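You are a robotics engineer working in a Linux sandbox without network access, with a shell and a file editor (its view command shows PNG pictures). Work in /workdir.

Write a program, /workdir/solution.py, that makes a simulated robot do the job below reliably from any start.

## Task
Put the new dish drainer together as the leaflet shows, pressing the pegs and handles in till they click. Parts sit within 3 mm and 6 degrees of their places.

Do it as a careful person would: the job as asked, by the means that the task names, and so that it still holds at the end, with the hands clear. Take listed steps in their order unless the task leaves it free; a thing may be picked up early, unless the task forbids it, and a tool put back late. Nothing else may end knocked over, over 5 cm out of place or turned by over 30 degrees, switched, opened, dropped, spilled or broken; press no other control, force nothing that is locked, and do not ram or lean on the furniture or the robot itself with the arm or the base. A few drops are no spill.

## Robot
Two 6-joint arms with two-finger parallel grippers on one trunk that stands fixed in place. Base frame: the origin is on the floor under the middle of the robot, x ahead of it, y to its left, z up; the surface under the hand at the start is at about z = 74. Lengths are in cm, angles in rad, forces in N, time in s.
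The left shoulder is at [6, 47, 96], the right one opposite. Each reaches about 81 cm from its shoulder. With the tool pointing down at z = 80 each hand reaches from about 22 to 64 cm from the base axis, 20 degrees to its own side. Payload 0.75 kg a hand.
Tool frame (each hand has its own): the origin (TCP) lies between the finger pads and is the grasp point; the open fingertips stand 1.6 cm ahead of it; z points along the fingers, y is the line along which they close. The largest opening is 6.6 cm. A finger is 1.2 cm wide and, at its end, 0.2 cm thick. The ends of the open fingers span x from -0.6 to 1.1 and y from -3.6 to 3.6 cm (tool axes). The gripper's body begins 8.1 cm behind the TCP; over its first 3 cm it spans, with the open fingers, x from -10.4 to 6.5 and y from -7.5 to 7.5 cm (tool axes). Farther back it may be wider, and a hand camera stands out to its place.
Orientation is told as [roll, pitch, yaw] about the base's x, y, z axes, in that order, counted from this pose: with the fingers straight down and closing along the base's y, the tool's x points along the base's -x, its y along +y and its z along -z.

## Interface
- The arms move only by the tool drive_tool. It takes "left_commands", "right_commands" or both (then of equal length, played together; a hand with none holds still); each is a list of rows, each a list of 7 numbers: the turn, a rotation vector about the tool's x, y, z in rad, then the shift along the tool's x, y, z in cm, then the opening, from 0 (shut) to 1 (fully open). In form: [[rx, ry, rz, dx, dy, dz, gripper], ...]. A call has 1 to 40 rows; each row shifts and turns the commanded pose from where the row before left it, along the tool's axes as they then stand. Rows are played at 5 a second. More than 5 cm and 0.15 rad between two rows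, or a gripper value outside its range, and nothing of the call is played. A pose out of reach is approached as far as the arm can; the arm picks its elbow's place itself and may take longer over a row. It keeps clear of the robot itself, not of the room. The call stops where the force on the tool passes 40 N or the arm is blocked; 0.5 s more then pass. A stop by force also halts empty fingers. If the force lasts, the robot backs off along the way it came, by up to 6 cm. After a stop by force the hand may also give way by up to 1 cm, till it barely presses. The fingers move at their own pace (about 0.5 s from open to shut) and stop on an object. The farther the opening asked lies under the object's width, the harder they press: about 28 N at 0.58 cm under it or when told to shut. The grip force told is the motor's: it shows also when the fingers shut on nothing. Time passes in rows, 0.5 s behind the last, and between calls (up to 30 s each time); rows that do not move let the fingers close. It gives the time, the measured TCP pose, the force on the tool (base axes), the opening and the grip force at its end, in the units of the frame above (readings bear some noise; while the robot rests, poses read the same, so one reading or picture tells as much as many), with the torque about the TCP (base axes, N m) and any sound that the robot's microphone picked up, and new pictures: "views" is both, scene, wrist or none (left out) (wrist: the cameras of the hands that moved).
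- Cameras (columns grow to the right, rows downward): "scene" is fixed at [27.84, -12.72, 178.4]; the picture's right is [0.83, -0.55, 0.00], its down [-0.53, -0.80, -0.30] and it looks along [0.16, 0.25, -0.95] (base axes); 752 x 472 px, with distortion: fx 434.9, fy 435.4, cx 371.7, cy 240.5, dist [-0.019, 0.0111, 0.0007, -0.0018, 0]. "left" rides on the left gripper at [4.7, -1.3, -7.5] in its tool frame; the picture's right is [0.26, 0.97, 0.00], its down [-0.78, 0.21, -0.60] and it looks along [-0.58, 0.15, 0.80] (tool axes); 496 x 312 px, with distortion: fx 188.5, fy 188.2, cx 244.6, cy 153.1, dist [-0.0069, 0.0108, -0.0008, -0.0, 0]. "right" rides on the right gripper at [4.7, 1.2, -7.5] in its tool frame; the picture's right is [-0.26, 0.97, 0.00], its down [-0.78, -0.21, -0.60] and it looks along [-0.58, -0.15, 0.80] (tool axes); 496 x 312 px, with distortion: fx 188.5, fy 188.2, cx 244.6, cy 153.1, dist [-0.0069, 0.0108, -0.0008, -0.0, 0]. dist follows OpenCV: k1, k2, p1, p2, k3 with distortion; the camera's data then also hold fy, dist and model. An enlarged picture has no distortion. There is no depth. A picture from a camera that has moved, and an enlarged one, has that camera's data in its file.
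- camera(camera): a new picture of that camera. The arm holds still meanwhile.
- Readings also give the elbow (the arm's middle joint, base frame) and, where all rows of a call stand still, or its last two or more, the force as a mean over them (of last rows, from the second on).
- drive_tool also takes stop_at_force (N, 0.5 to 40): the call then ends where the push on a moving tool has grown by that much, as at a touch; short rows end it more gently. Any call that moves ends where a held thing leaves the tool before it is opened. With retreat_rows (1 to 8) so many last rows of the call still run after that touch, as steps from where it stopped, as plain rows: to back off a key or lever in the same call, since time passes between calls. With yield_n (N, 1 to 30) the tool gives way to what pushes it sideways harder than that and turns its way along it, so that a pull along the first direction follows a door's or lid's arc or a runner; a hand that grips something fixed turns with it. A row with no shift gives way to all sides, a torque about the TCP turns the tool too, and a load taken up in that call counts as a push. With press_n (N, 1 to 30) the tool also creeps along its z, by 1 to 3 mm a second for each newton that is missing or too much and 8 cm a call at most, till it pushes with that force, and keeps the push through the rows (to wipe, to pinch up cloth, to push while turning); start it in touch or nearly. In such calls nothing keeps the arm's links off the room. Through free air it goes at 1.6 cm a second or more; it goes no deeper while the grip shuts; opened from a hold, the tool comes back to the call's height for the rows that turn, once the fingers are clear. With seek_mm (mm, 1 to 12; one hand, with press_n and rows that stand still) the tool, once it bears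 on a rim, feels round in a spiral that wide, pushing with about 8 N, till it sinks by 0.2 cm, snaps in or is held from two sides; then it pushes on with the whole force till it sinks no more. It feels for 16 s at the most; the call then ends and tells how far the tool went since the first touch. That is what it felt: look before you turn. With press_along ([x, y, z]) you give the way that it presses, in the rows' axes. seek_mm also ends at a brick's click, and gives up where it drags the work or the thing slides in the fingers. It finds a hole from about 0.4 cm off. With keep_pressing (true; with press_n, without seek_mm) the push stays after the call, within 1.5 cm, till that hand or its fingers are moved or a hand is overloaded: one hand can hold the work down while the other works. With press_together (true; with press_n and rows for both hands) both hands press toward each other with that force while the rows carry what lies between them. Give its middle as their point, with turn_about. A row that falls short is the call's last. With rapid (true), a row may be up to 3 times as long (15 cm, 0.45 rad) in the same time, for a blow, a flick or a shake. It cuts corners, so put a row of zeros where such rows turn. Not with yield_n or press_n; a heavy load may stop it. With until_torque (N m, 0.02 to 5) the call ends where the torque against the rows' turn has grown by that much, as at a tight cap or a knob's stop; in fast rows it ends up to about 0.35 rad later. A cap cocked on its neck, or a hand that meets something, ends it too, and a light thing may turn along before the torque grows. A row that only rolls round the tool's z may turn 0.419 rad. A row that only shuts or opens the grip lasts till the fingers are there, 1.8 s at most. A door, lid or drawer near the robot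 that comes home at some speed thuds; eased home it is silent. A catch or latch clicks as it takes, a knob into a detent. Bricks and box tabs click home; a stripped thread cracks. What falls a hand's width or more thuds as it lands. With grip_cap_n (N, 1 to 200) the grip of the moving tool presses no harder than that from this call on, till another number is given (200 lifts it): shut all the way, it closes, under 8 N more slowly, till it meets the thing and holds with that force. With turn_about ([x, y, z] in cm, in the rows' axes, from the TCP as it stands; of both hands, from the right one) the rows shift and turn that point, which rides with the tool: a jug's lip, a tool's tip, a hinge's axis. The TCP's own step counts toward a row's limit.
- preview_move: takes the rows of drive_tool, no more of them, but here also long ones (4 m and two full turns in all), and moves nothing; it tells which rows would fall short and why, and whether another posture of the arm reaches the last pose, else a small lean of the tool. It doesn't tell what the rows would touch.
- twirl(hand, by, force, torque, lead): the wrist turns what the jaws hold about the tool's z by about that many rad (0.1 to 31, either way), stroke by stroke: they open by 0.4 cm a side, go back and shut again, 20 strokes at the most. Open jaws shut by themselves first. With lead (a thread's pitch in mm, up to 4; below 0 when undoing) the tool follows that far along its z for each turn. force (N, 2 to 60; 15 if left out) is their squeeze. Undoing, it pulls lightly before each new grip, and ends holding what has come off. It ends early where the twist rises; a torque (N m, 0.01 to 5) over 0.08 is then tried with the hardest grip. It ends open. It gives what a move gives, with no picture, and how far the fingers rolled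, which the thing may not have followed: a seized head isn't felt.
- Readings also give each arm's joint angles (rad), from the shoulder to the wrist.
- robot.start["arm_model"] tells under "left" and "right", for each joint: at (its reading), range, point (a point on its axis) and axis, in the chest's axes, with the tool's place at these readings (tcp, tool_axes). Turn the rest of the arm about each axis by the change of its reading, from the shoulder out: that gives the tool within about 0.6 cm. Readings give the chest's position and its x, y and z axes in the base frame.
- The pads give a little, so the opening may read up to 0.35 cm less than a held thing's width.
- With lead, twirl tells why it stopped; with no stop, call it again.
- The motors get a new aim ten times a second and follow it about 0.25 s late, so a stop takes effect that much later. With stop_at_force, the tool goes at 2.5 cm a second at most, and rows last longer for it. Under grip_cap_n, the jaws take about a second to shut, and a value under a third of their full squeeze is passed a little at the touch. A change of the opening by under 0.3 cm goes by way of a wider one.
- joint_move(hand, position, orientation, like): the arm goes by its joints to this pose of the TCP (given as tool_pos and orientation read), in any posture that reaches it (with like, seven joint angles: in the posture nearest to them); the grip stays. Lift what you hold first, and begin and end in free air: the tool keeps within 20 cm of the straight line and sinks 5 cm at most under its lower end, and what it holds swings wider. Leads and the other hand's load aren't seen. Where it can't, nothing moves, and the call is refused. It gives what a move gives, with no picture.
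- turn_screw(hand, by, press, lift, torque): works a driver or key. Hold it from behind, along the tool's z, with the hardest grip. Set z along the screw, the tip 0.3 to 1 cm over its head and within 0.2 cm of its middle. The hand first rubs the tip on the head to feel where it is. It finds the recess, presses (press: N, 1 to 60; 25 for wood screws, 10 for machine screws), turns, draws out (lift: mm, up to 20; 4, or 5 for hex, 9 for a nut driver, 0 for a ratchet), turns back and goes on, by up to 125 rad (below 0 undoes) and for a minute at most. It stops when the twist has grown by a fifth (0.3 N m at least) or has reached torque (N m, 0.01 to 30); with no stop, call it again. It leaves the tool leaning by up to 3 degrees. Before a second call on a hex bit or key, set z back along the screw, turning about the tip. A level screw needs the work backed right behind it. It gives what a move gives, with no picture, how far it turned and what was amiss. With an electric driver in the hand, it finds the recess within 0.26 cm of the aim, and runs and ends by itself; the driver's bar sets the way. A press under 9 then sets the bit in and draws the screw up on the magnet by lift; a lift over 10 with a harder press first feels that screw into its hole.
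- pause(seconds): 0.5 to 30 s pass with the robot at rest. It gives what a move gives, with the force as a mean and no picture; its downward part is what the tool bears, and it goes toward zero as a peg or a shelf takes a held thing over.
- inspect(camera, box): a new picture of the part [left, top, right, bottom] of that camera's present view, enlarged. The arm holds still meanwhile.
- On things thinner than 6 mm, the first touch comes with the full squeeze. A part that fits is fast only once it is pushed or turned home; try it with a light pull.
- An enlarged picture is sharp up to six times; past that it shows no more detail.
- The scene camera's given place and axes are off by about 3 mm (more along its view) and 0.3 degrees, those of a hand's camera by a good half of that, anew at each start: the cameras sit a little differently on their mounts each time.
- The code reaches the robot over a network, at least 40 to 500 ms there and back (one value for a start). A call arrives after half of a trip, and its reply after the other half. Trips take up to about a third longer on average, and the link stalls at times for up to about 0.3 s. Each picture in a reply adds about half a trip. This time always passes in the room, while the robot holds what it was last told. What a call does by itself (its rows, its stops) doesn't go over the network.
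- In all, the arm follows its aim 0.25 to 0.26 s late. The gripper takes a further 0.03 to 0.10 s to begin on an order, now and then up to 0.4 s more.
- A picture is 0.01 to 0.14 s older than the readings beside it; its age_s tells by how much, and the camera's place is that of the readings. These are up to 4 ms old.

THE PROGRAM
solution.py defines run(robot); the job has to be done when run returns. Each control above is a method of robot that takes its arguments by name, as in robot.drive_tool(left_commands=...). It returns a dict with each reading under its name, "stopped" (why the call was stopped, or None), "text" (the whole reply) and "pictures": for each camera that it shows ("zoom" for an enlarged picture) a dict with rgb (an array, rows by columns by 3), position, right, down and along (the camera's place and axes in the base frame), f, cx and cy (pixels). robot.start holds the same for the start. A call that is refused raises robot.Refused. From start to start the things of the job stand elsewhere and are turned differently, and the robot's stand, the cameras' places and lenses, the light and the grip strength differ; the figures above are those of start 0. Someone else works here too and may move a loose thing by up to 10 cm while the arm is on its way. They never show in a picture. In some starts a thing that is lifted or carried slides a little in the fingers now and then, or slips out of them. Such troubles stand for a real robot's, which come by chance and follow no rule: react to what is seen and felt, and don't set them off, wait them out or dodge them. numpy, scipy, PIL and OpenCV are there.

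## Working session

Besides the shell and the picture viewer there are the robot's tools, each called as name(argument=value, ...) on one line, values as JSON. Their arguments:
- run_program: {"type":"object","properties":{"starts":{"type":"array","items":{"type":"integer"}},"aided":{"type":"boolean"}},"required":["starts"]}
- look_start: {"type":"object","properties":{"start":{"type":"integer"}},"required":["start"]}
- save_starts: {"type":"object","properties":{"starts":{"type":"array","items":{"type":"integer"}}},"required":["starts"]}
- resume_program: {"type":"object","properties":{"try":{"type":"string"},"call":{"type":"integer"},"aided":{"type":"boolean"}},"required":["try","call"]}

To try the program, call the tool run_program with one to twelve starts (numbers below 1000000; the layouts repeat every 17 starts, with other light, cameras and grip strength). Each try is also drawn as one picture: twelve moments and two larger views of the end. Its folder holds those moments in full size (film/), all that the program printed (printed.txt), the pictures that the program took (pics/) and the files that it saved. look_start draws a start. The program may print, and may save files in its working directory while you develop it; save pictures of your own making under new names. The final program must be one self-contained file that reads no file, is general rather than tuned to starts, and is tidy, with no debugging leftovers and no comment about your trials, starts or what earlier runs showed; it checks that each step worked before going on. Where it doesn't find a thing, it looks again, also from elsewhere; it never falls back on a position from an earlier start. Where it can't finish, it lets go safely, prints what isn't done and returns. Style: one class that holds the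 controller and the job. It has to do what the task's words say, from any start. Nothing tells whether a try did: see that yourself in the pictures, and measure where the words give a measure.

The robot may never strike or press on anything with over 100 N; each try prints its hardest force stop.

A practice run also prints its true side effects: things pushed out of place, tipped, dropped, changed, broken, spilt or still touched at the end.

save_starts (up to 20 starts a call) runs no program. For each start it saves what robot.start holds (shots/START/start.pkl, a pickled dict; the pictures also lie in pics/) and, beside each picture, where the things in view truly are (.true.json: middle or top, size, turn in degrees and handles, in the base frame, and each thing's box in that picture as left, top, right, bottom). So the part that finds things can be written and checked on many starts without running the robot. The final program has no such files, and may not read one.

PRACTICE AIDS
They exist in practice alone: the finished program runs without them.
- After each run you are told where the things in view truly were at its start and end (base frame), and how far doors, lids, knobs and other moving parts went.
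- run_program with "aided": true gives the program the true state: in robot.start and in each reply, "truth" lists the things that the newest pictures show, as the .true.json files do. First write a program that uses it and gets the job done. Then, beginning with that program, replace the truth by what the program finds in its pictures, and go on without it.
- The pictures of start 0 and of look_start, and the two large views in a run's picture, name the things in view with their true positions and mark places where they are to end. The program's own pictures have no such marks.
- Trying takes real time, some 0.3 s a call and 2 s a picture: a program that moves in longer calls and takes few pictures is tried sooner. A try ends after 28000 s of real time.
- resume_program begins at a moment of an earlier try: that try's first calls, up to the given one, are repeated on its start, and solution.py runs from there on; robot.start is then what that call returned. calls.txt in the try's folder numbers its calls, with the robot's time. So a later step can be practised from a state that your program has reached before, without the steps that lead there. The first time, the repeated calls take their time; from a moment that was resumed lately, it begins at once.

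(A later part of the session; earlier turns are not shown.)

run_program(starts=[1,6,9,13], aided=true)

```text
start 1: the program ran to its end; ended at 38 s after 28 calls; force stops 0; side effects: none; picture: runs/009_start1/film.png
truly, at the start (base frame, cm): drainer base middle [53.2, 4.8, 75.2], turned 178.0 degrees; tall plate hoop middle [64.2, 38.8, 79.1], turned -86.0 degrees; tall plate hoop middle [50.7, 30.9, 79.1], turned -86.0 degrees; tall plate hoop middle [65.2, 24.9, 79.1], turned -86.0 degrees; low plate hoop middle [50.2, 37.8, 77.7], turned -86.0 degrees; low plate hoop middle [64.7, 31.9, 77.7], turned -86.0 degrees; low plate hoop middle [51.2, 23.9, 77.7], turned -86.0 degrees; cutlery cup middle [38.5, -26.5, 78.7], turned -86.0 degrees; cutlery cup middle [37.4, -36.1, 78.7], turned 14.0 degrees; tumbler peg middle [47.2, -23.6, 79.1], turned 91.0 degrees; tumbler peg middle [47.3, -28.6, 79.1], turned 91.0 degrees; tumbler peg middle [47.4, -33.6, 79.1], turned 91.0 degrees; tumbler peg middle [47.4, -38.6, 79.1], turned 91.0 degrees; drainer handle middle [63.8, -32.9, 77.6], turned -89.0 degrees; drainer handle middle [63.9, -38.9, 77.6], turned -89.0 degrees; peg packing tray middle [57.8, -30.9, 74.8], turned -89.0 degrees
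truly, at the end (base frame, cm): drainer base middle [53.2, 4.8, 75.2], turned 178.0 degrees; tall plate hoop middle [64.2, 38.8, 79.1], turned -86.0 degrees; tall plate hoop middle [50.7, 30.9, 79.1], turned -86.0 degrees; tall plate hoop middle [65.2, 24.9, 79.1], turned -86.0 degrees; low plate hoop middle [50.2, 37.8, 77.7], turned -86.0 degrees; low plate hoop middle [64.7, 31.9, 77.7], turned -86.0 degrees; low plate hoop middle [51.2, 23.9, 77.7], turned -86.0 degrees; cutlery cup middle [38.5, -26.5, 78.7], turned -86.0 degrees; cutlery cup middle [37.4, -36.1, 78.7], turned 14.0 degrees; tumbler peg middle [47.2, -23.6, 79.1], turned 91.0 degrees; tumbler peg middle [47.3, -28.6, 79.1], turned 91.0 degrees; drainer handle middle [63.8, -32.9, 77.6], turned -89.0 degrees; drainer handle middle [63.9, -38.9, 77.6], turned -89.0 degrees; peg packing tray middle [57.8, -30.9, 74.8], turned -89.0 degrees; hoop packing tray middle [57.7, 31.4, 74.8], turned -86.0 degrees; teal t-shirt middle [76.9, -56.8, 77.2]
left t 1.7 cmd [ 25.  25. 108.] [ 0.   0.  -0.5] err [ 0.04 -0.35 -0.03] [-0.002 -0.004 -0.003] F [2.3, -2.6, 1.3] op 6.6 0.0 None
left t 3.6 cmd [ 12.  20. 106.] [ 0.   0.  -1.2] err [0.09 0.11 0.12] [-0.002 -0.008  0.005] F [0.7, -1.8, 2.0] op 6.6 0.1 None
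right t 5.6 cmd [ 25. -25. 108.] [0.  0.  0.5] err [ 0.31  0.1  -0.21] [ 0.001 -0.003 -0.004] F [3.1, 3.2, 2.3] op 6.61 0.1 None
right t 7.5 cmd [ 12. -20. 106.] [0.  0.  1.2] err [-0.02 -0.04  0.25] [ 0.009 -0.011 -0.003] F [-0.5, 1.7, 2.1] op 6.61 0.1 None
left t 13.0 cmd [ 25.  25. 108.] [ 0.   0.  -0.5] err [-0.2   0.32 -0.12] [-0.004 -0.003 -0.01 ] F [-2.0, 1.7, -2.0] op 6.6 0.0 None
left t 16.1 cmd [45.2 12.8 92. ] [0. 0. 0.] err [-0.21  0.05  0.2 ] [ 0.002  0.001 -0.009] F [-5.1, 4.0, -0.4] op 0.96 0.1 None
left t 19.2 cmd [48.2  9.8 90. ] [ 0.  -0.3 -0.8] err [-0.15 -0.04 -1.16] [0.015 0.015 0.001] F [5.9, -5.8, -1.3] op 0.96 0.0 None
left t 22.2 cmd [45.2 15.8 90. ] [ 0.   0.  -1.5] err [-0.14 -0.27 -1.03] [0.004 0.017 0.001] F [4.1, -3.1, -1.8] op 0.96 0.0 None
left t 26.3 cmd [50.7   31.367 93.   ] [0. 0. 0.] err [-0.13  -0.017 -1.27 ] [ 0.002  0.029 -0.011] F [1.6, -0.9, -3.1] op 5.34 0.0 None
left t 29.2 cmd [59.7   34.367 93.   ] [ 0.  -0.2  0.8] err [-0.13  -0.187 -0.13 ] [-0.013  0.005 -0.005] F [-7.8, 1.2, -0.9] op 5.34 0.1 None
right t 31.6 cmd [ 25. -25. 108.] [0.  0.  0.5] err [-0.1  -0.2  -0.08] [ 0.002 -0.007  0.006] F [-3.2, -3.3, -3.0] op 6.61 0.1 None
right t 34.8 cmd [ 47.325 -34.1    92.   ] [0. 0. 1.] err [-0.315 -0.07   0.07 ] [ 0.001  0.01  -0.007] F [-4.5, -0.6, -0.2] op 5.32 0.0 None
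right t 37.5 cmd [ 61.85 -38.9   90.  ] [0.  0.  0.7] err [-0.14  0.12  0.09] [0.008 0.009 0.003] F [-10.3, -1.1, -0.9] op 5.32 0.0 None

start 6: the program ran to its end; ended at 36 s after 28 calls; force stops 0; side effects: none; picture: runs/009_start6/film.png
truly, at the start (base frame, cm): drainer base middle [52.3, 10.8, 75.2], turned -94.0 degrees; tall plate hoop middle [54.0, 49.2, 79.1], turned -93.0 degrees; tall plate hoop middle [39.6, 43.1, 79.1], turned -93.0 degrees; tall plate hoop middle [53.2, 35.3, 79.1], turned -93.0 degrees; low plate hoop middle [40.0, 50.1, 77.7], turned -93.0 degrees; low plate hoop middle [53.6, 42.2, 77.7], turned -93.0 degrees; low plate hoop middle [39.2, 36.1, 77.7], turned -93.0 degrees; cutlery cup middle [64.6, -20.7, 78.7], turned -37.0 degrees; cutlery cup middle [29.6, -3.1, 78.7], turned 63.0 degrees; tumbler peg middle [35.0, -14.0, 79.1], turned 90.0 degrees; tumbler peg middle [35.0, -19.0, 79.1], turned 90.0 degrees; tumbler peg middle [35.0, -24.0, 79.1], turned 90.0 degrees; tumbler peg middle [35.0, -29.0, 79.1], turned 90.0 degrees; drainer handle middle [51.5, -23.5, 77.6], turned -90.0 degrees; drainer handle middle [51.5, -29.5, 77.6], turned -90.0 degrees; hoop packing tray middle [46.6, 42.7, 74.8], turned -93.0 degrees
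truly, at the end (base frame, cm): drainer base middle [52.3, 10.8, 75.2], turned -94.0 degrees; tall plate hoop middle [54.0, 49.2, 79.1], turned -93.0 degrees; tall plate hoop middle [39.6, 43.1, 79.1], turned -93.0 degrees; tall plate hoop middle [53.2, 35.3, 79.1], turned -93.0 degrees; low plate hoop middle [40.0, 50.1, 77.7], turned -93.0 degrees; low plate hoop middle [53.6, 42.2, 77.7], turned -93.0 degrees; low plate hoop middle [39.2, 36.1, 77.7], turned -93.0 degrees; cutlery cup middle [64.6, -20.7, 78.7], turned -37.0 degrees; cutlery cup middle [29.6, -3.1, 78.7], turned 63.0 degrees; tumbler peg middle [35.0, -14.0, 79.1], turned 90.0 degrees; tumbler peg middle [35.0, -19.0, 79.1], turned 90.0 degrees; tumbler peg middle [35.0, -24.0, 79.1], turned 90.0 degrees; tumbler peg middle [35.0, -29.0, 79.1], turned 90.0 degrees; drainer handle middle [51.5, -23.5, 77.6], turned -90.0 degrees; drainer handle middle [51.5, -29.5, 77.6], turned -90.0 degrees; peg packing tray middle [45.5, -21.5, 74.8], turned -90.0 degrees
left t 1.9 cmd [ 25.  25. 108.] [ 0.   0.  -0.5] err [ 0.35 -0.18  0.04] [ 0.    -0.004  0.006] F [2.2, -3.3, 1.4] op 6.61 0.1 None
left t 3.8 cmd [ 12.  20. 106.] [ 0.   0.  -1.2] err [-0.04  0.12  0.1 ] [ 0.007 -0.01   0.006] F [1.3, -2.9, 1.9] op 6.61 0.1 None
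right t 5.9 cmd [ 25. -25. 108.] [0.  0.  0.5] err [ 0.13 -0.14  0.02] [ 0.011 -0.002 -0.002] F [2.6, 2.7, 2.1] op 6.59 0.1 None
right t 7.8 cmd [ 12. -20. 106.] [0.  0.  1.2] err [-0.1  -0.19  0.35] [ 0.009 -0.008 -0.008] F [0.5, 2.0, 1.6] op 6.59 0.0 None
left t 12.4 cmd [ 25.  25. 108.] [ 0.   0.  -0.5] err [-0.27  0.04  0.04] [ 0.001 -0.009 -0.008] F [-2.7, 2.5, -2.2] op 6.61 0.1 None
left t 15.2 cmd [44.3 18.8 92. ] [0. 0. 0.] err [-0.08 -0.02 -0.03] [ 0.003  0.002 -0.004] F [-4.5, 3.0, -0.4] op 1.01 0.1 None
left t 18.2 cmd [47.3 15.8 90. ] [ 0.  -0.3 -0.8] err [-0.1  -0.12 -0.73] [ 0.017  0.01  -0.002] F [2.7, -2.6, -1.6] op 1.01 0.1 None
left t 21.0 cmd [44.3 21.8 90. ] [ 0.   0.  -1.5] err [-0.04 -0.12 -0.83] [ 0.008  0.015 -0.001] F [4.4, -3.2, -1.2] op 1.01 0.0 None
left t 25.1 cmd [39.6   42.667 93.   ] [0. 0. 0.] err [-0.06  -0.167 -0.41 ] [-0.005  0.007 -0.007] F [4.7, -0.4, -0.7] op 5.2 0.0 None
left t 27.9 cmd [48.6   45.667 93.   ] [ 0.  -0.2  0.8] err [-0.28  -0.267 -0.11 ] [-0.011  0.003  0.   ] F [-4.1, 0.9, -0.3] op 5.2 0.2 None
right t 30.1 cmd [ 25. -25. 108.] [0.  0.  0.5] err [-0.29 -0.3  -0.21] [0.009 0.    0.006] F [-2.4, -2.5, -2.2] op 6.59 0.0 None
right t 32.6 cmd [ 35.  -24.5  92. ] [0. 0. 1.] err [-0.09 -0.06  0.38] [ 0.012 -0.003 -0.002] F [-1.2, -0.2, 1.2] op 5.3 0.1 None
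right t 35.2 cmd [ 49.5 -29.5  90. ] [0.  0.  0.7] err [-0.2  0.   0. ] [0.01  0.002 0.   ] F [-5.6, -2.0, -1.6] op 5.3 0.1 None

start 9: the program ran to its end; ended at 34 s after 28 calls; force stops 0; side effects: none; picture: runs/009_start9/film.png
truly, at the start (base frame, cm): drainer base middle [48.3, 4.7, 75.2], turned -86.0 degrees; tall plate hoop middle [55.1, 44.0, 79.1], turned -95.0 degrees; tall plate hoop middle [40.6, 38.1, 79.1], turned -95.0 degrees; tall plate hoop middle [54.0, 30.0, 79.1], turned -95.0 degrees; low plate hoop middle [41.2, 45.1, 77.7], turned -95.0 degrees; low plate hoop middle [54.5, 37.0, 77.7], turned -95.0 degrees; low plate hoop middle [40.0, 31.2, 77.7], turned -95.0 degrees; cutlery cup middle [29.9, -5.2, 78.7], turned 101.0 degrees; cutlery cup middle [39.7, -44.3, 78.7], turned 19.0 degrees; tumbler peg middle [35.0, -19.0, 79.1], turned 90.0 degrees; tumbler peg middle [35.0, -24.0, 79.1], turned 90.0 degrees; tumbler peg middle [35.0, -29.0, 79.1], turned 90.0 degrees; tumbler peg middle [35.0, -34.0, 79.1], turned 90.0 degrees; drainer handle middle [51.5, -28.5, 77.6], turned -90.0 degrees; drainer handle middle [51.5, -34.5, 77.6], turned -90.0 degrees; peg packing tray middle [45.5, -26.5, 74.8], turned -90.0 degrees
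truly, at the end (base frame, cm): drainer base middle [48.3, 4.7, 75.2], turned -86.0 degrees; tall plate hoop middle [55.1, 44.0, 79.1], turned -95.0 degrees; tall plate hoop middle [40.6, 38.1, 79.1], turned -95.0 degrees; tall plate hoop middle [54.0, 30.0, 79.1], turned -95.0 degrees; low plate hoop middle [41.2, 45.1, 77.7], turned -95.0 degrees; low plate hoop middle [54.5, 37.0, 77.7], turned -95.0 degrees; low plate hoop middle [40.0, 31.2, 77.7], turned -95.0 degrees; cutlery cup middle [29.9, -5.2, 78.7], turned 101.0 degrees; cutlery cup middle [39.7, -44.3, 78.7], turned 19.0 degrees; tumbler peg middle [35.0, -19.0, 79.1], turned 90.0 degrees; tumbler peg middle [35.0, -24.0, 79.1], turned 90.0 degrees; tumbler peg middle [35.0, -29.0, 79.1], turned 90.0 degrees; tumbler peg middle [35.0, -34.0, 79.1], turned 90.0 degrees; drainer handle middle [51.5, -28.5, 77.6], turned -90.0 degrees; drainer handle middle [51.5, -34.5, 77.6], turned -90.0 degrees; peg packing tray middle [45.5, -26.5, 74.8], turned -90.0 degrees
left t 1.8 cmd [ 25.  25. 108.] [ 0.   0.  -0.5] err [ 0.14 -0.15 -0.07] [0.007 0.002 0.006] F [1.5, -3.6, 2.7] op 6.6 0.0 None
left t 3.7 cmd [ 12.  20. 106.] [ 0.   0.  -1.2] err [-0.05  0.05  0.37] [-0.007 -0.007  0.008] F [0.3, -0.1, 1.8] op 6.6 0.2 None
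right t 5.6 cmd [ 25. -25. 108.] [0.  0.  0.5] err [-0.02  0.12 -0.12] [ 0.005 -0.002 -0.004] F [3.1, 3.3, 1.0] op 6.6 0.1 None
right t 7.5 cmd [ 12. -20. 106.] [0.  0.  1.2] err [-0.12 -0.13  0.38] [ 0.005 -0.009 -0.006] F [0.1, 1.4, 2.5] op 6.6 0.2 None
left t 11.5 cmd [ 25.  25. 108.] [ 0.   0.  -0.5] err [-0.2   0.09  0.  ] [-0.001 -0.003 -0.006] F [-1.7, 2.6, -2.6] op 6.6 0.1 None
left t 14.3 cmd [40.3 12.7 92. ] [0. 0. 0.] err [-0.46  0.08  0.16] [ 0.004  0.003 -0.002] F [-4.9, 4.7, -0.1] op 1.02 0.0 None
left t 17.2 cmd [43.3  9.7 90. ] [ 0.  -0.3 -0.8] err [-0.1  -0.16 -0.33] [ 0.007  0.007 -0.   ] F [2.9, -3.1, 0.9] op 1.02 0.0 None
left t 19.9 cmd [40.3 15.7 90. ] [ 0.   0.  -1.5] err [-0.11 -0.21 -0.77] [ 0.008  0.017 -0.001] F [5.2, -4.8, -0.7] op 1.02 0.1 None
left t 23.8 cmd [40.567 37.567 93.   ] [0. 0. 0.] err [ 0.233 -0.217 -0.49 ] [-0.007  0.011 -0.007] F [4.8, -1.3, -1.8] op 5.33 0.1 None
left t 26.5 cmd [49.567 40.567 93.   ] [ 0.  -0.2  0.8] err [-0.267 -0.307 -0.18 ] [-0.012  0.009 -0.004] F [-5.1, 1.6, -1.1] op 5.33 0.0 None
right t 28.6 cmd [ 25. -25. 108.] [0.  0.  0.5] err [-0.17 -0.26 -0.04] [ 0.004 -0.003  0.008] F [-2.0, -2.8, -3.3] op 6.6 0.0 None
right t 31.0 cmd [ 35.  -29.5  92. ] [0. 0. 1.] err [0.07 0.09 0.37] [ 0.015 -0.008 -0.002] F [-0.5, 0.5, 2.0] op 5.3 0.1 None
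right t 33.6 cmd [ 49.5 -34.5  90. ] [0.  0.  0.7] err [-0.18  0.01  0.  ] [0.011 0.005 0.002] F [-4.6, -0.8, -1.0] op 5.3 0.0 None

start 13: the program ran to its end; ended at 31 s after 28 calls; force stops 0; side effects: none; picture: runs/009_start13/film.png
truly, at the start (base frame, cm): drainer base middle [42.1, -4.7, 75.2], turned -94.0 degrees; tall plate hoop middle [54.2, 33.1, 79.1], turned -91.0 degrees; tall plate hoop middle [40.2, 26.3, 79.1], turned -91.0 degrees; tall plate hoop middle [54.1, 19.1, 79.1], turned -91.0 degrees; low plate hoop middle [40.2, 33.3, 77.7], turned -91.0 degrees; low plate hoop middle [54.2, 26.1, 77.7], turned -91.0 degrees; low plate hoop middle [40.1, 19.3, 77.7], turned -91.0 degrees; cutlery cup middle [55.6, -33.5, 79.1], turned 102.0 degrees; cutlery cup middle [43.4, -38.2, 79.1], turned -112.0 degrees; tumbler peg middle [35.5, -31.4, 79.1], turned 95.0 degrees; tumbler peg middle [35.9, -36.3, 79.1], turned 95.0 degrees; tumbler peg middle [36.4, -41.3, 79.1], turned 95.0 degrees; tumbler peg middle [36.8, -46.3, 79.1], turned 95.0 degrees; drainer handle middle [52.8, -39.3, 77.6], turned -85.0 degrees; drainer handle middle [53.3, -45.3, 77.6], turned -85.0 degrees; hoop packing tray middle [47.2, 26.2, 74.8], turned -91.0 degrees
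truly, at the end (base frame, cm): drainer base middle [42.1, -4.7, 75.2], turned -94.0 degrees; tall plate hoop middle [54.2, 33.1, 79.1], turned -91.0 degrees; tall plate hoop middle [40.2, 26.3, 79.1], turned -91.0 degrees; tall plate hoop middle [54.1, 19.1, 79.1], turned -91.0 degrees; low plate hoop middle [40.2, 33.3, 77.7], turned -91.0 degrees; low plate hoop middle [54.2, 26.1, 77.7], turned -91.0 degrees; low plate hoop middle [40.1, 19.3, 77.7], turned -91.0 degrees; cutlery cup middle [55.6, -33.5, 79.1], turned 102.0 degrees; cutlery cup middle [43.4, -38.2, 79.1], turned -112.0 degrees; tumbler peg middle [35.5, -31.4, 79.1], turned 95.0 degrees; tumbler peg middle [35.9, -36.3, 79.1], turned 95.0 degrees; tumbler peg middle [36.4, -41.3, 79.1], turned 95.0 degrees; tumbler peg middle [36.8, -46.3, 79.1], turned 95.0 degrees; drainer handle middle [52.8, -39.3, 77.6], turned -85.0 degrees; drainer handle middle [53.3, -45.3, 77.6], turned -85.0 degrees; peg packing tray middle [46.6, -37.9, 74.8], turned -85.0 degrees
left t 2.3 cmd [ 25.  25. 108.] [ 0.   0.  -0.5] err [ 0.14 -0.37 -0.03] [-0.002 -0.004  0.001] F [2.2, -3.4, 1.6] op 6.59 0.0 None
left t 4.0 cmd [ 12.  20. 106.] [ 0.   0.  -1.2] err [ 0.17  0.08 -0.03] [-0.005 -0.007  0.006] F [0.9, -2.5, 0.8] op 6.59 0.1 None
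right t 5.8 cmd [ 25. -25. 108.] [0.  0.  0.5] err [ 0.33  0.26 -0.18] [-0.003 -0.004 -0.001] F [2.4, 3.6, 0.7] op 6.58 0.1 None
right t 7.5 cmd [ 12. -20. 106.] [0.  0.  1.2] err [-0.06  0.    0.05] [-0.003 -0.012 -0.008] F [0.3, 2.8, 1.8] op 6.58 0.2 None
left t 10.3 cmd [ 25.  25. 108.] [ 0.   0.  -0.5] err [-0.12  0.21 -0.01] [-0.004 -0.003 -0.006] F [-1.6, 3.2, -3.3] op 6.59 0.1 None
left t 13.3 cmd [34.1  3.3 92. ] [0. 0. 0.] err [-0.08  0.2   0.17] [-0.    -0.002 -0.002] F [-3.6, 5.8, -1.2] op 0.96 0.1 None
left t 15.9 cmd [37.1  0.3 90. ] [ 0.  -0.3 -0.8] err [-0.1   0.02 -1.06] [ 0.023  0.01  -0.003] F [3.8, -6.6, -1.0] op 0.96 0.0 None
left t 18.4 cmd [34.1  6.3 90. ] [ 0.   0.  -1.5] err [ 0.03 -0.11 -0.82] [0.008 0.008 0.001] F [4.9, -6.7, -1.2] op 0.96 0.0 None
left t 22.0 cmd [40.167 26.2   93.   ] [0. 0. 0.] err [ 0.133 -0.36  -0.56 ] [-0.001  0.014 -0.007] F [5.1, -3.3, -0.4] op 5.3 0.0 None
left t 24.4 cmd [49.167 29.2   93.   ] [ 0.  -0.2  0.8] err [-0.227 -0.23  -0.04 ] [-0.011  0.004 -0.007] F [-4.6, 1.9, -0.2] op 5.3 0.0 None
right t 26.2 cmd [ 25. -25. 108.] [0.  0.  0.5] err [-0.23 -0.26 -0.09] [-0.004 -0.012  0.008] F [-1.4, -2.5, -3.3] op 6.58 0.0 None
right t 29.0 cmd [ 36.15  -41.825  92.   ] [0. 0. 1.] err [0.04  0.305 0.12 ] [ 0.005 -0.005 -0.005] F [0.3, -0.6, 1.6] op 5.3 0.0 None
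right t 31.2 cmd [ 51.05 -45.3   90.  ] [0.  0.  0.7] err [-0.12  0.15  0.19] [ 0.007 -0.001  0.011] F [-5.5, -0.4, -0.3] op 5.3 0.1 None
```

```bash
cd /workdir; ls; ls dev runs; wc -l dev/*.py; cat dev/a_geom.py dev/b_model.py
```

```text
a.png
dev
m0.png
m1.png
m2.png
pics
runs
shots
solution.py
start0
dev:
a_geom.py
b_model.py
c_vision.py
mot.py
rect.py
t1.py
top.py
util.py

runs:
002_start7
003_start1
004_start6
005_start7
006_start16
007_start16
008_start7
009_start1
009_start13
009_start6
009_start9
   72 dev/a_geom.py
  156 dev/b_model.py
  170 dev/c_vision.py
   38 dev/mot.py
   19 dev/rect.py
   16 dev/t1.py
   20 dev/top.py
   22 dev/util.py
  513 total
import math
from types import SimpleNamespace

import cv2
import numpy as np
from scipy.spatial.transform import Rotation

# ---------------------------------------------------------------- rigid motions

UP = np.array([0.0, 0.0, 1.0])
TOOL_DOWN = np.diag([-1.0, 1.0, -1.0, 1.0])


def pose(place=(0, 0, 0), turn=(0, 0, 0)):
    """4 x 4 pose from a place and a rotation vector."""
    T = np.eye(4)
    T[:3, :3] = cv2.Rodrigues(np.asarray(turn, float))[0]
    T[:3, 3] = place
    return T


def flat(x, y, z, yaw=0.0):
    return pose((x, y, z), (0, 0, yaw))


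def inverse(T):
    out = np.eye(4)
    out[:3, :3] = T[:3, :3].T
    out[:3, 3] = -T[:3, :3].T @ T[:3, 3]
    return out


def carry(T, points):
    return np.asarray(points, float) @ T[:3, :3].T + T[:3, 3]


def turn_of(T):
    return Rotation.from_matrix(T[:3, :3]).as_rotvec()


def yaw_of(T):
    return math.atan2(T[1, 0], T[0, 0])


def tilt_of(T):
    return math.acos(min(1.0, max(-1.0, T[2, 2])))


def wrap(angle, period=2 * math.pi):
    return (angle + period / 2) % period - period / 2


def unit(v):
    return v / np.maximum(np.linalg.norm(v, axis=-1, keepdims=True), 1e-9)


def moved(T, step):
    """T shifted by step[:3] and turned about its own origin by step[3:], in the outer axes."""
    out = pose(T[:3, 3] + step[:3], step[3:])
    out[:3, :3] = out[:3, :3] @ T[:3, :3]
    return out


def step_between(A, B):
    """The step with which moved() takes A to B."""
    return np.r_[B[:3, 3] - A[:3, 3], turn_of(B @ inverse(A))]


def lifted(T, height):
    return moved(T, np.array([0, 0, height, 0, 0, 0.0]))


# ---------------------------------------------------------------- shapes

# An edge is sought in one of these picture channels.
LIGHT, RED, TEAL, GLOW = range(4)
# Shades of faces, darkest first; only their order counts.
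WALL, TOP, FLOOR, BRIM = 1, 2, 3, 4


def ring(hx, hy, radius, spacing):
    """Points and outward normals round a rounded rectangle of these half sizes."""
    points, normals = [], []
    for k in range(4):
        along, out = (hx, hy) if k % 2 else (hy, hx)
        n = np.array([math.cos(k * math.pi / 2), math.sin(k * math.pi / 2)])
        t = np.array([-n[1], n[0]])
        half = along - radius
        if half > 0.05:
            count = max(2, round(2 * half / spacing))
            for s in (np.arange(count) + 0.5) / count * 2 - 1:
                points.append(out * n + s * half * t)
                normals.append(n)
        if radius > 0.05:
            count = max(4, round(radius * math.pi / 2 / spacing))
            for a in (np.arange(count) + 0.5) / count * math.pi / 2:
                m = math.cos(a) * n + math.sin(a) * t
                points.append((out - radius) * n + half * t + radius * m)
                normals.append(m)
    pad = np.zeros((len(points), 1))
    return np.hstack([points, pad]), np.hstack([normals, pad])


def swept(size, profile, at=(0, 0), outline=None, crease=LIGHT, spacing=0.4):
    """Edge samples of a cross-section swept round a rounded rectangle.

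    profile: corners (inset, height, shade of the face that follows), from the outside inward.
    The first and the last one only give the direction of the faces beside them.
    A row of the result: point, tangent, two face normals, the two ways off the edge along these
    faces, their shades, convex or not, channel of the outline (-1: by shade), channel of the crease.
    """
    rows = []
    for before, (inset, z, shade), after in zip(profile, profile[1:], profile[2:]):
        points, n = ring(size[0] - inset, size[1] - inset, max(size[2] - inset, 0), spacing)
        a = unit(np.array([inset - before[0], z - before[1]]))
        b = unit(np.array([after[0] - inset, after[1] - z]))
        tags = [before[2], shade, a[0] * b[1] < a[1] * b[0], -1 if outline is None else outline, crease]
        rows.append(np.hstack([points + [at[0], at[1], z], np.cross(UP, n),
                               a[1] * n + a[0] * UP, b[1] * n + b[0] * UP,
                               a[0] * n - a[1] * UP, b[1] * UP - b[0] * n, np.tile(tags, (len(n), 1))]))
    return np.vstack(rows)


def rod(path, radius, channel, spacing=0.25):
    """Samples along a round rod: centre, tangent, radius, channel of its outline."""
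    path = np.asarray(path, float)
    run = np.r_[0, np.cumsum(np.linalg.norm(np.diff(path, axis=0), axis=1))]
    marks = np.linspace(0, run[-1], max(3, round(run[-1] / spacing)))
    centres = np.column_stack([np.interp(marks, run, path[:, k]) for k in range(3)])
    return np.hstack([centres, unit(np.gradient(centres, axis=0)), np.tile([radius, channel], (len(marks), 1))])


def block(hx, hy, radius, low, high):
    """Corners of a convex upright block."""
    rim = ring(hx, hy, max(radius, 0.06), 50)[0]
    return np.vstack([rim + low * UP, rim + high * UP])


def walls(size, thick, high, at=(0, 0)):
    """The four walls round a rectangle as boxes (low corner, high corner)."""
    hx, hy = size[:2]
    spans = [(-hx, -hy, thick - hx, hy), (hx - thick, -hy, hx, hy), (-hx, -hy, hx, thick - hy), (-hx, hy - thick, hx, hy)]
    return [[x0 + at[0], y0 + at[1], 0, x1 + at[0], y1 + at[1], high] for x0, y0, x1, y1 in spans]


def shape(edges=(), rods=(), blocks=(), boxes=()):
    return SimpleNamespace(edges=np.vstack([np.zeros((0, 23)), *edges]), rods=np.vstack([np.zeros((0, 8)), *rods]),
                           blocks=list(blocks), boxes=np.reshape(boxes, (-1, 6)))


def dish_shape(size, high, sockets, D):
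    """A shallow dish with a rim, and with sockets (place, half sizes, wall, bevel) on its floor."""
    rim = [(0, 0, TOP), (0, high, BRIM), (D['rim'], high, TOP), (D['rim'], FLOOR_Z, FLOOR)]
    edges, boxes = [swept(size, rim, outline=LIGHT)], walls(size, D['rim'], high)
    for at, half, wall, bevel in sockets:
        profile = [(-1, FLOOR_Z, FLOOR), (0, FLOOR_Z, WALL), (0, D['mouth'], TOP), (wall - bevel, D['mouth'], TOP),
                   (wall, D['mouth'] - bevel*D['steep'], WALL), (wall, FLOOR_Z, FLOOR), (wall + 0.1, FLOOR_Z, FLOOR)]
        edges.append(swept(half, profile, at))
        if half[2] == 0:
            boxes += walls(half, wall, D['mouth'] - bevel, at)
    return shape(edges, boxes=boxes)


def base_shape(D):
    sockets = [((D['h0'] + D['hp'] * k, D['hv']), (D['sw'], D['hl'], 0), D['wall'], D['bevel']) for k in range(6)]
    sockets += [((D['cu'], v), (D['cw'], D['cw'], 0), D['wall'], D['bevel']) for v in (D['cv0'], D['cv1'])]
    sockets += [((u, 0), (D['sw'], D['gl'], 0), D['wall'], D['bevel']) for u in (-D['gu'], D['gu'])]
    sockets += [((D['pp'] * k, D['pv']), (D['pr'],) * 3, D['pwall'], D['bevel']) for k in (-1.5, -0.5, 0.5, 1.5)]
    out = dish_shape((D['bx'], D['by'], D['br']), D['bh'], sockets, D)
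    return out


def hoop_tray_shape(D):
    sockets = [((x, y), (D['tl'], D['tw'], 0), D['twall'], D['bevel']) for x in (-7, 7) for y in (-7, 0, 7)]
    return dish_shape((14.5, 11.5, D['br']), 1.6, sockets, D)


def peg_tray_shape(D):
    sockets = [((6, y), (D['tl'] - 1.2, D['tw'], 0), D['twall'], D['bevel']) for y in (-2, -8)]
    sockets += [((-10.5, y), (D['tr'],) * 3, D['twall'], D['bevel']) for y in (-7.5, -2.5, 2.5, 7.5)]
    return dish_shape((14.5, 11.5, D['br']), 1.6, sockets, D)


def arch_shape(length, height, foot, radius, spread, shoulder, bend, channel):
    """A hoop or a handle: a bent rod on a bar. It runs along x; the origin is under the bar's middle."""
    start, corner = np.array([spread, 0, foot]), np.array([shoulder, 0, height - radius])
    a, b = corner + bend * unit(start - corner), corner - [bend, 0, 0]
    half = [start] + [(1 - s) ** 2 * a + 2 * s * (1 - s) * corner + s * s * b for s in np.linspace(0, 1, 7)]
    path = half + [p * [-1, 1, 1] for p in half[::-1]]
    size = (length / 2, 0.6, 0)
    bar = swept(size, [(0.4, 0, TOP), (0.15, 0, TOP), (0, 0.15, TOP), (0, foot, TOP), (0.4, foot, TOP)], outline=channel, spacing=0.25)
    return shape([bar], [rod(path, radius, channel)], [block(*size, 0.1, foot)])


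def peg_shape(D):
    r, c = D['shaft'], D['collar']
    profile = [(c - 0.2, D['c0'], TOP), (0, D['c0'], TOP), (0, D['c1'], TOP), (c - r, D['c2'], TOP)]
    collar = swept((c, c, c), profile, outline=LIGHT, spacing=0.15)
    cap = swept((r, r, r), [(0, 5, TOP), (0, 9.4 - D['cap'], TOP), (0.3 * D['cap'], 9.4 - 0.3 * D['cap'], TOP), (D['cap'], 9.4, TOP), (r, 9.4, TOP)],
                outline=LIGHT, spacing=0.15)
    return shape([collar, cap], [rod([(0, 0, D['c2']), (0, 0, 8.9)], r, LIGHT)], [block(c, c, c, D['c0'], D['c1']), block(0.45, 0.45, 0.45, 0, 1)])


def cup_shape(D):
    h, r, w = D['cup'], D['cupr'], D['cupw']
    profile = [(0.4, 0, WALL), (0.15, 0, WALL), (0, 0.15, WALL), (0, D['cuph'], TOP), (w, D['cuph'], WALL), (w, 5, WALL)]
    corners = [rod([(x, y, 0.3), (x, y, 9.3)], r, RED) for x in (r - h, h - r) for y in (r - h, h - r)]
    return shape([swept((h, h, r), profile, outline=RED, crease=GLOW, spacing=0.25)], corners, [block(h, h, r, 0.1, 9.5)])


FLOOR_Z = 0.4
D0 = dict(rim=0.28, mouth=1.4, steep=1.0, h0=-11.8, hp=2.9, hv=4.2, sw=0.97, hl=5.57, wall=0.32, bevel=0.17, cu=9.5, cw=3.0, cv0=0.2, cv1=7.2,
          gl=4.37, gu=15.2, pp=7.2, pv=-7.2, pr=0.92, pwall=0.42, bx=17, by=11.5, br=1.7, bh=2.4,
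          tl=5.65, tw=1.05, twall=0.3, tr=0.9, shaft=0.7, collar=0.9, c0=1.0, c1=1.3, c2=1.9, cap=0.35,
          cup=2.6, cupr=0.6, cupw=0.25, cuph=9.45,
          foot=1.2, hr=0.45, hs=4.6, hsh=2.6, hsh2=2.6, hb=0.8, gr=0.55, gs=3.2, gsh=2.2, gb=0.8, gfoot=1.2)


def make_shapes(D):
    return dict(base=base_shape(D), hoop_tray=hoop_tray_shape(D), peg_tray=peg_tray_shape(D),
                tall=arch_shape(10.4, 9.3, D['foot'], D['hr'], D['hs'], D['hsh'], D['hb'], RED),
                low=arch_shape(10.4, 6.5, D['foot'], D['hr'], D['hs'], D['hsh2'], D['hb'], TEAL),
                handle=arch_shape(8, 6.5, D['gfoot'], D['gr'], D['gs'], D['gsh'], D['gb'], LIGHT),
                peg=peg_shape(D), cup=cup_shape(D))


SHAPES = make_shapes(D0)
```

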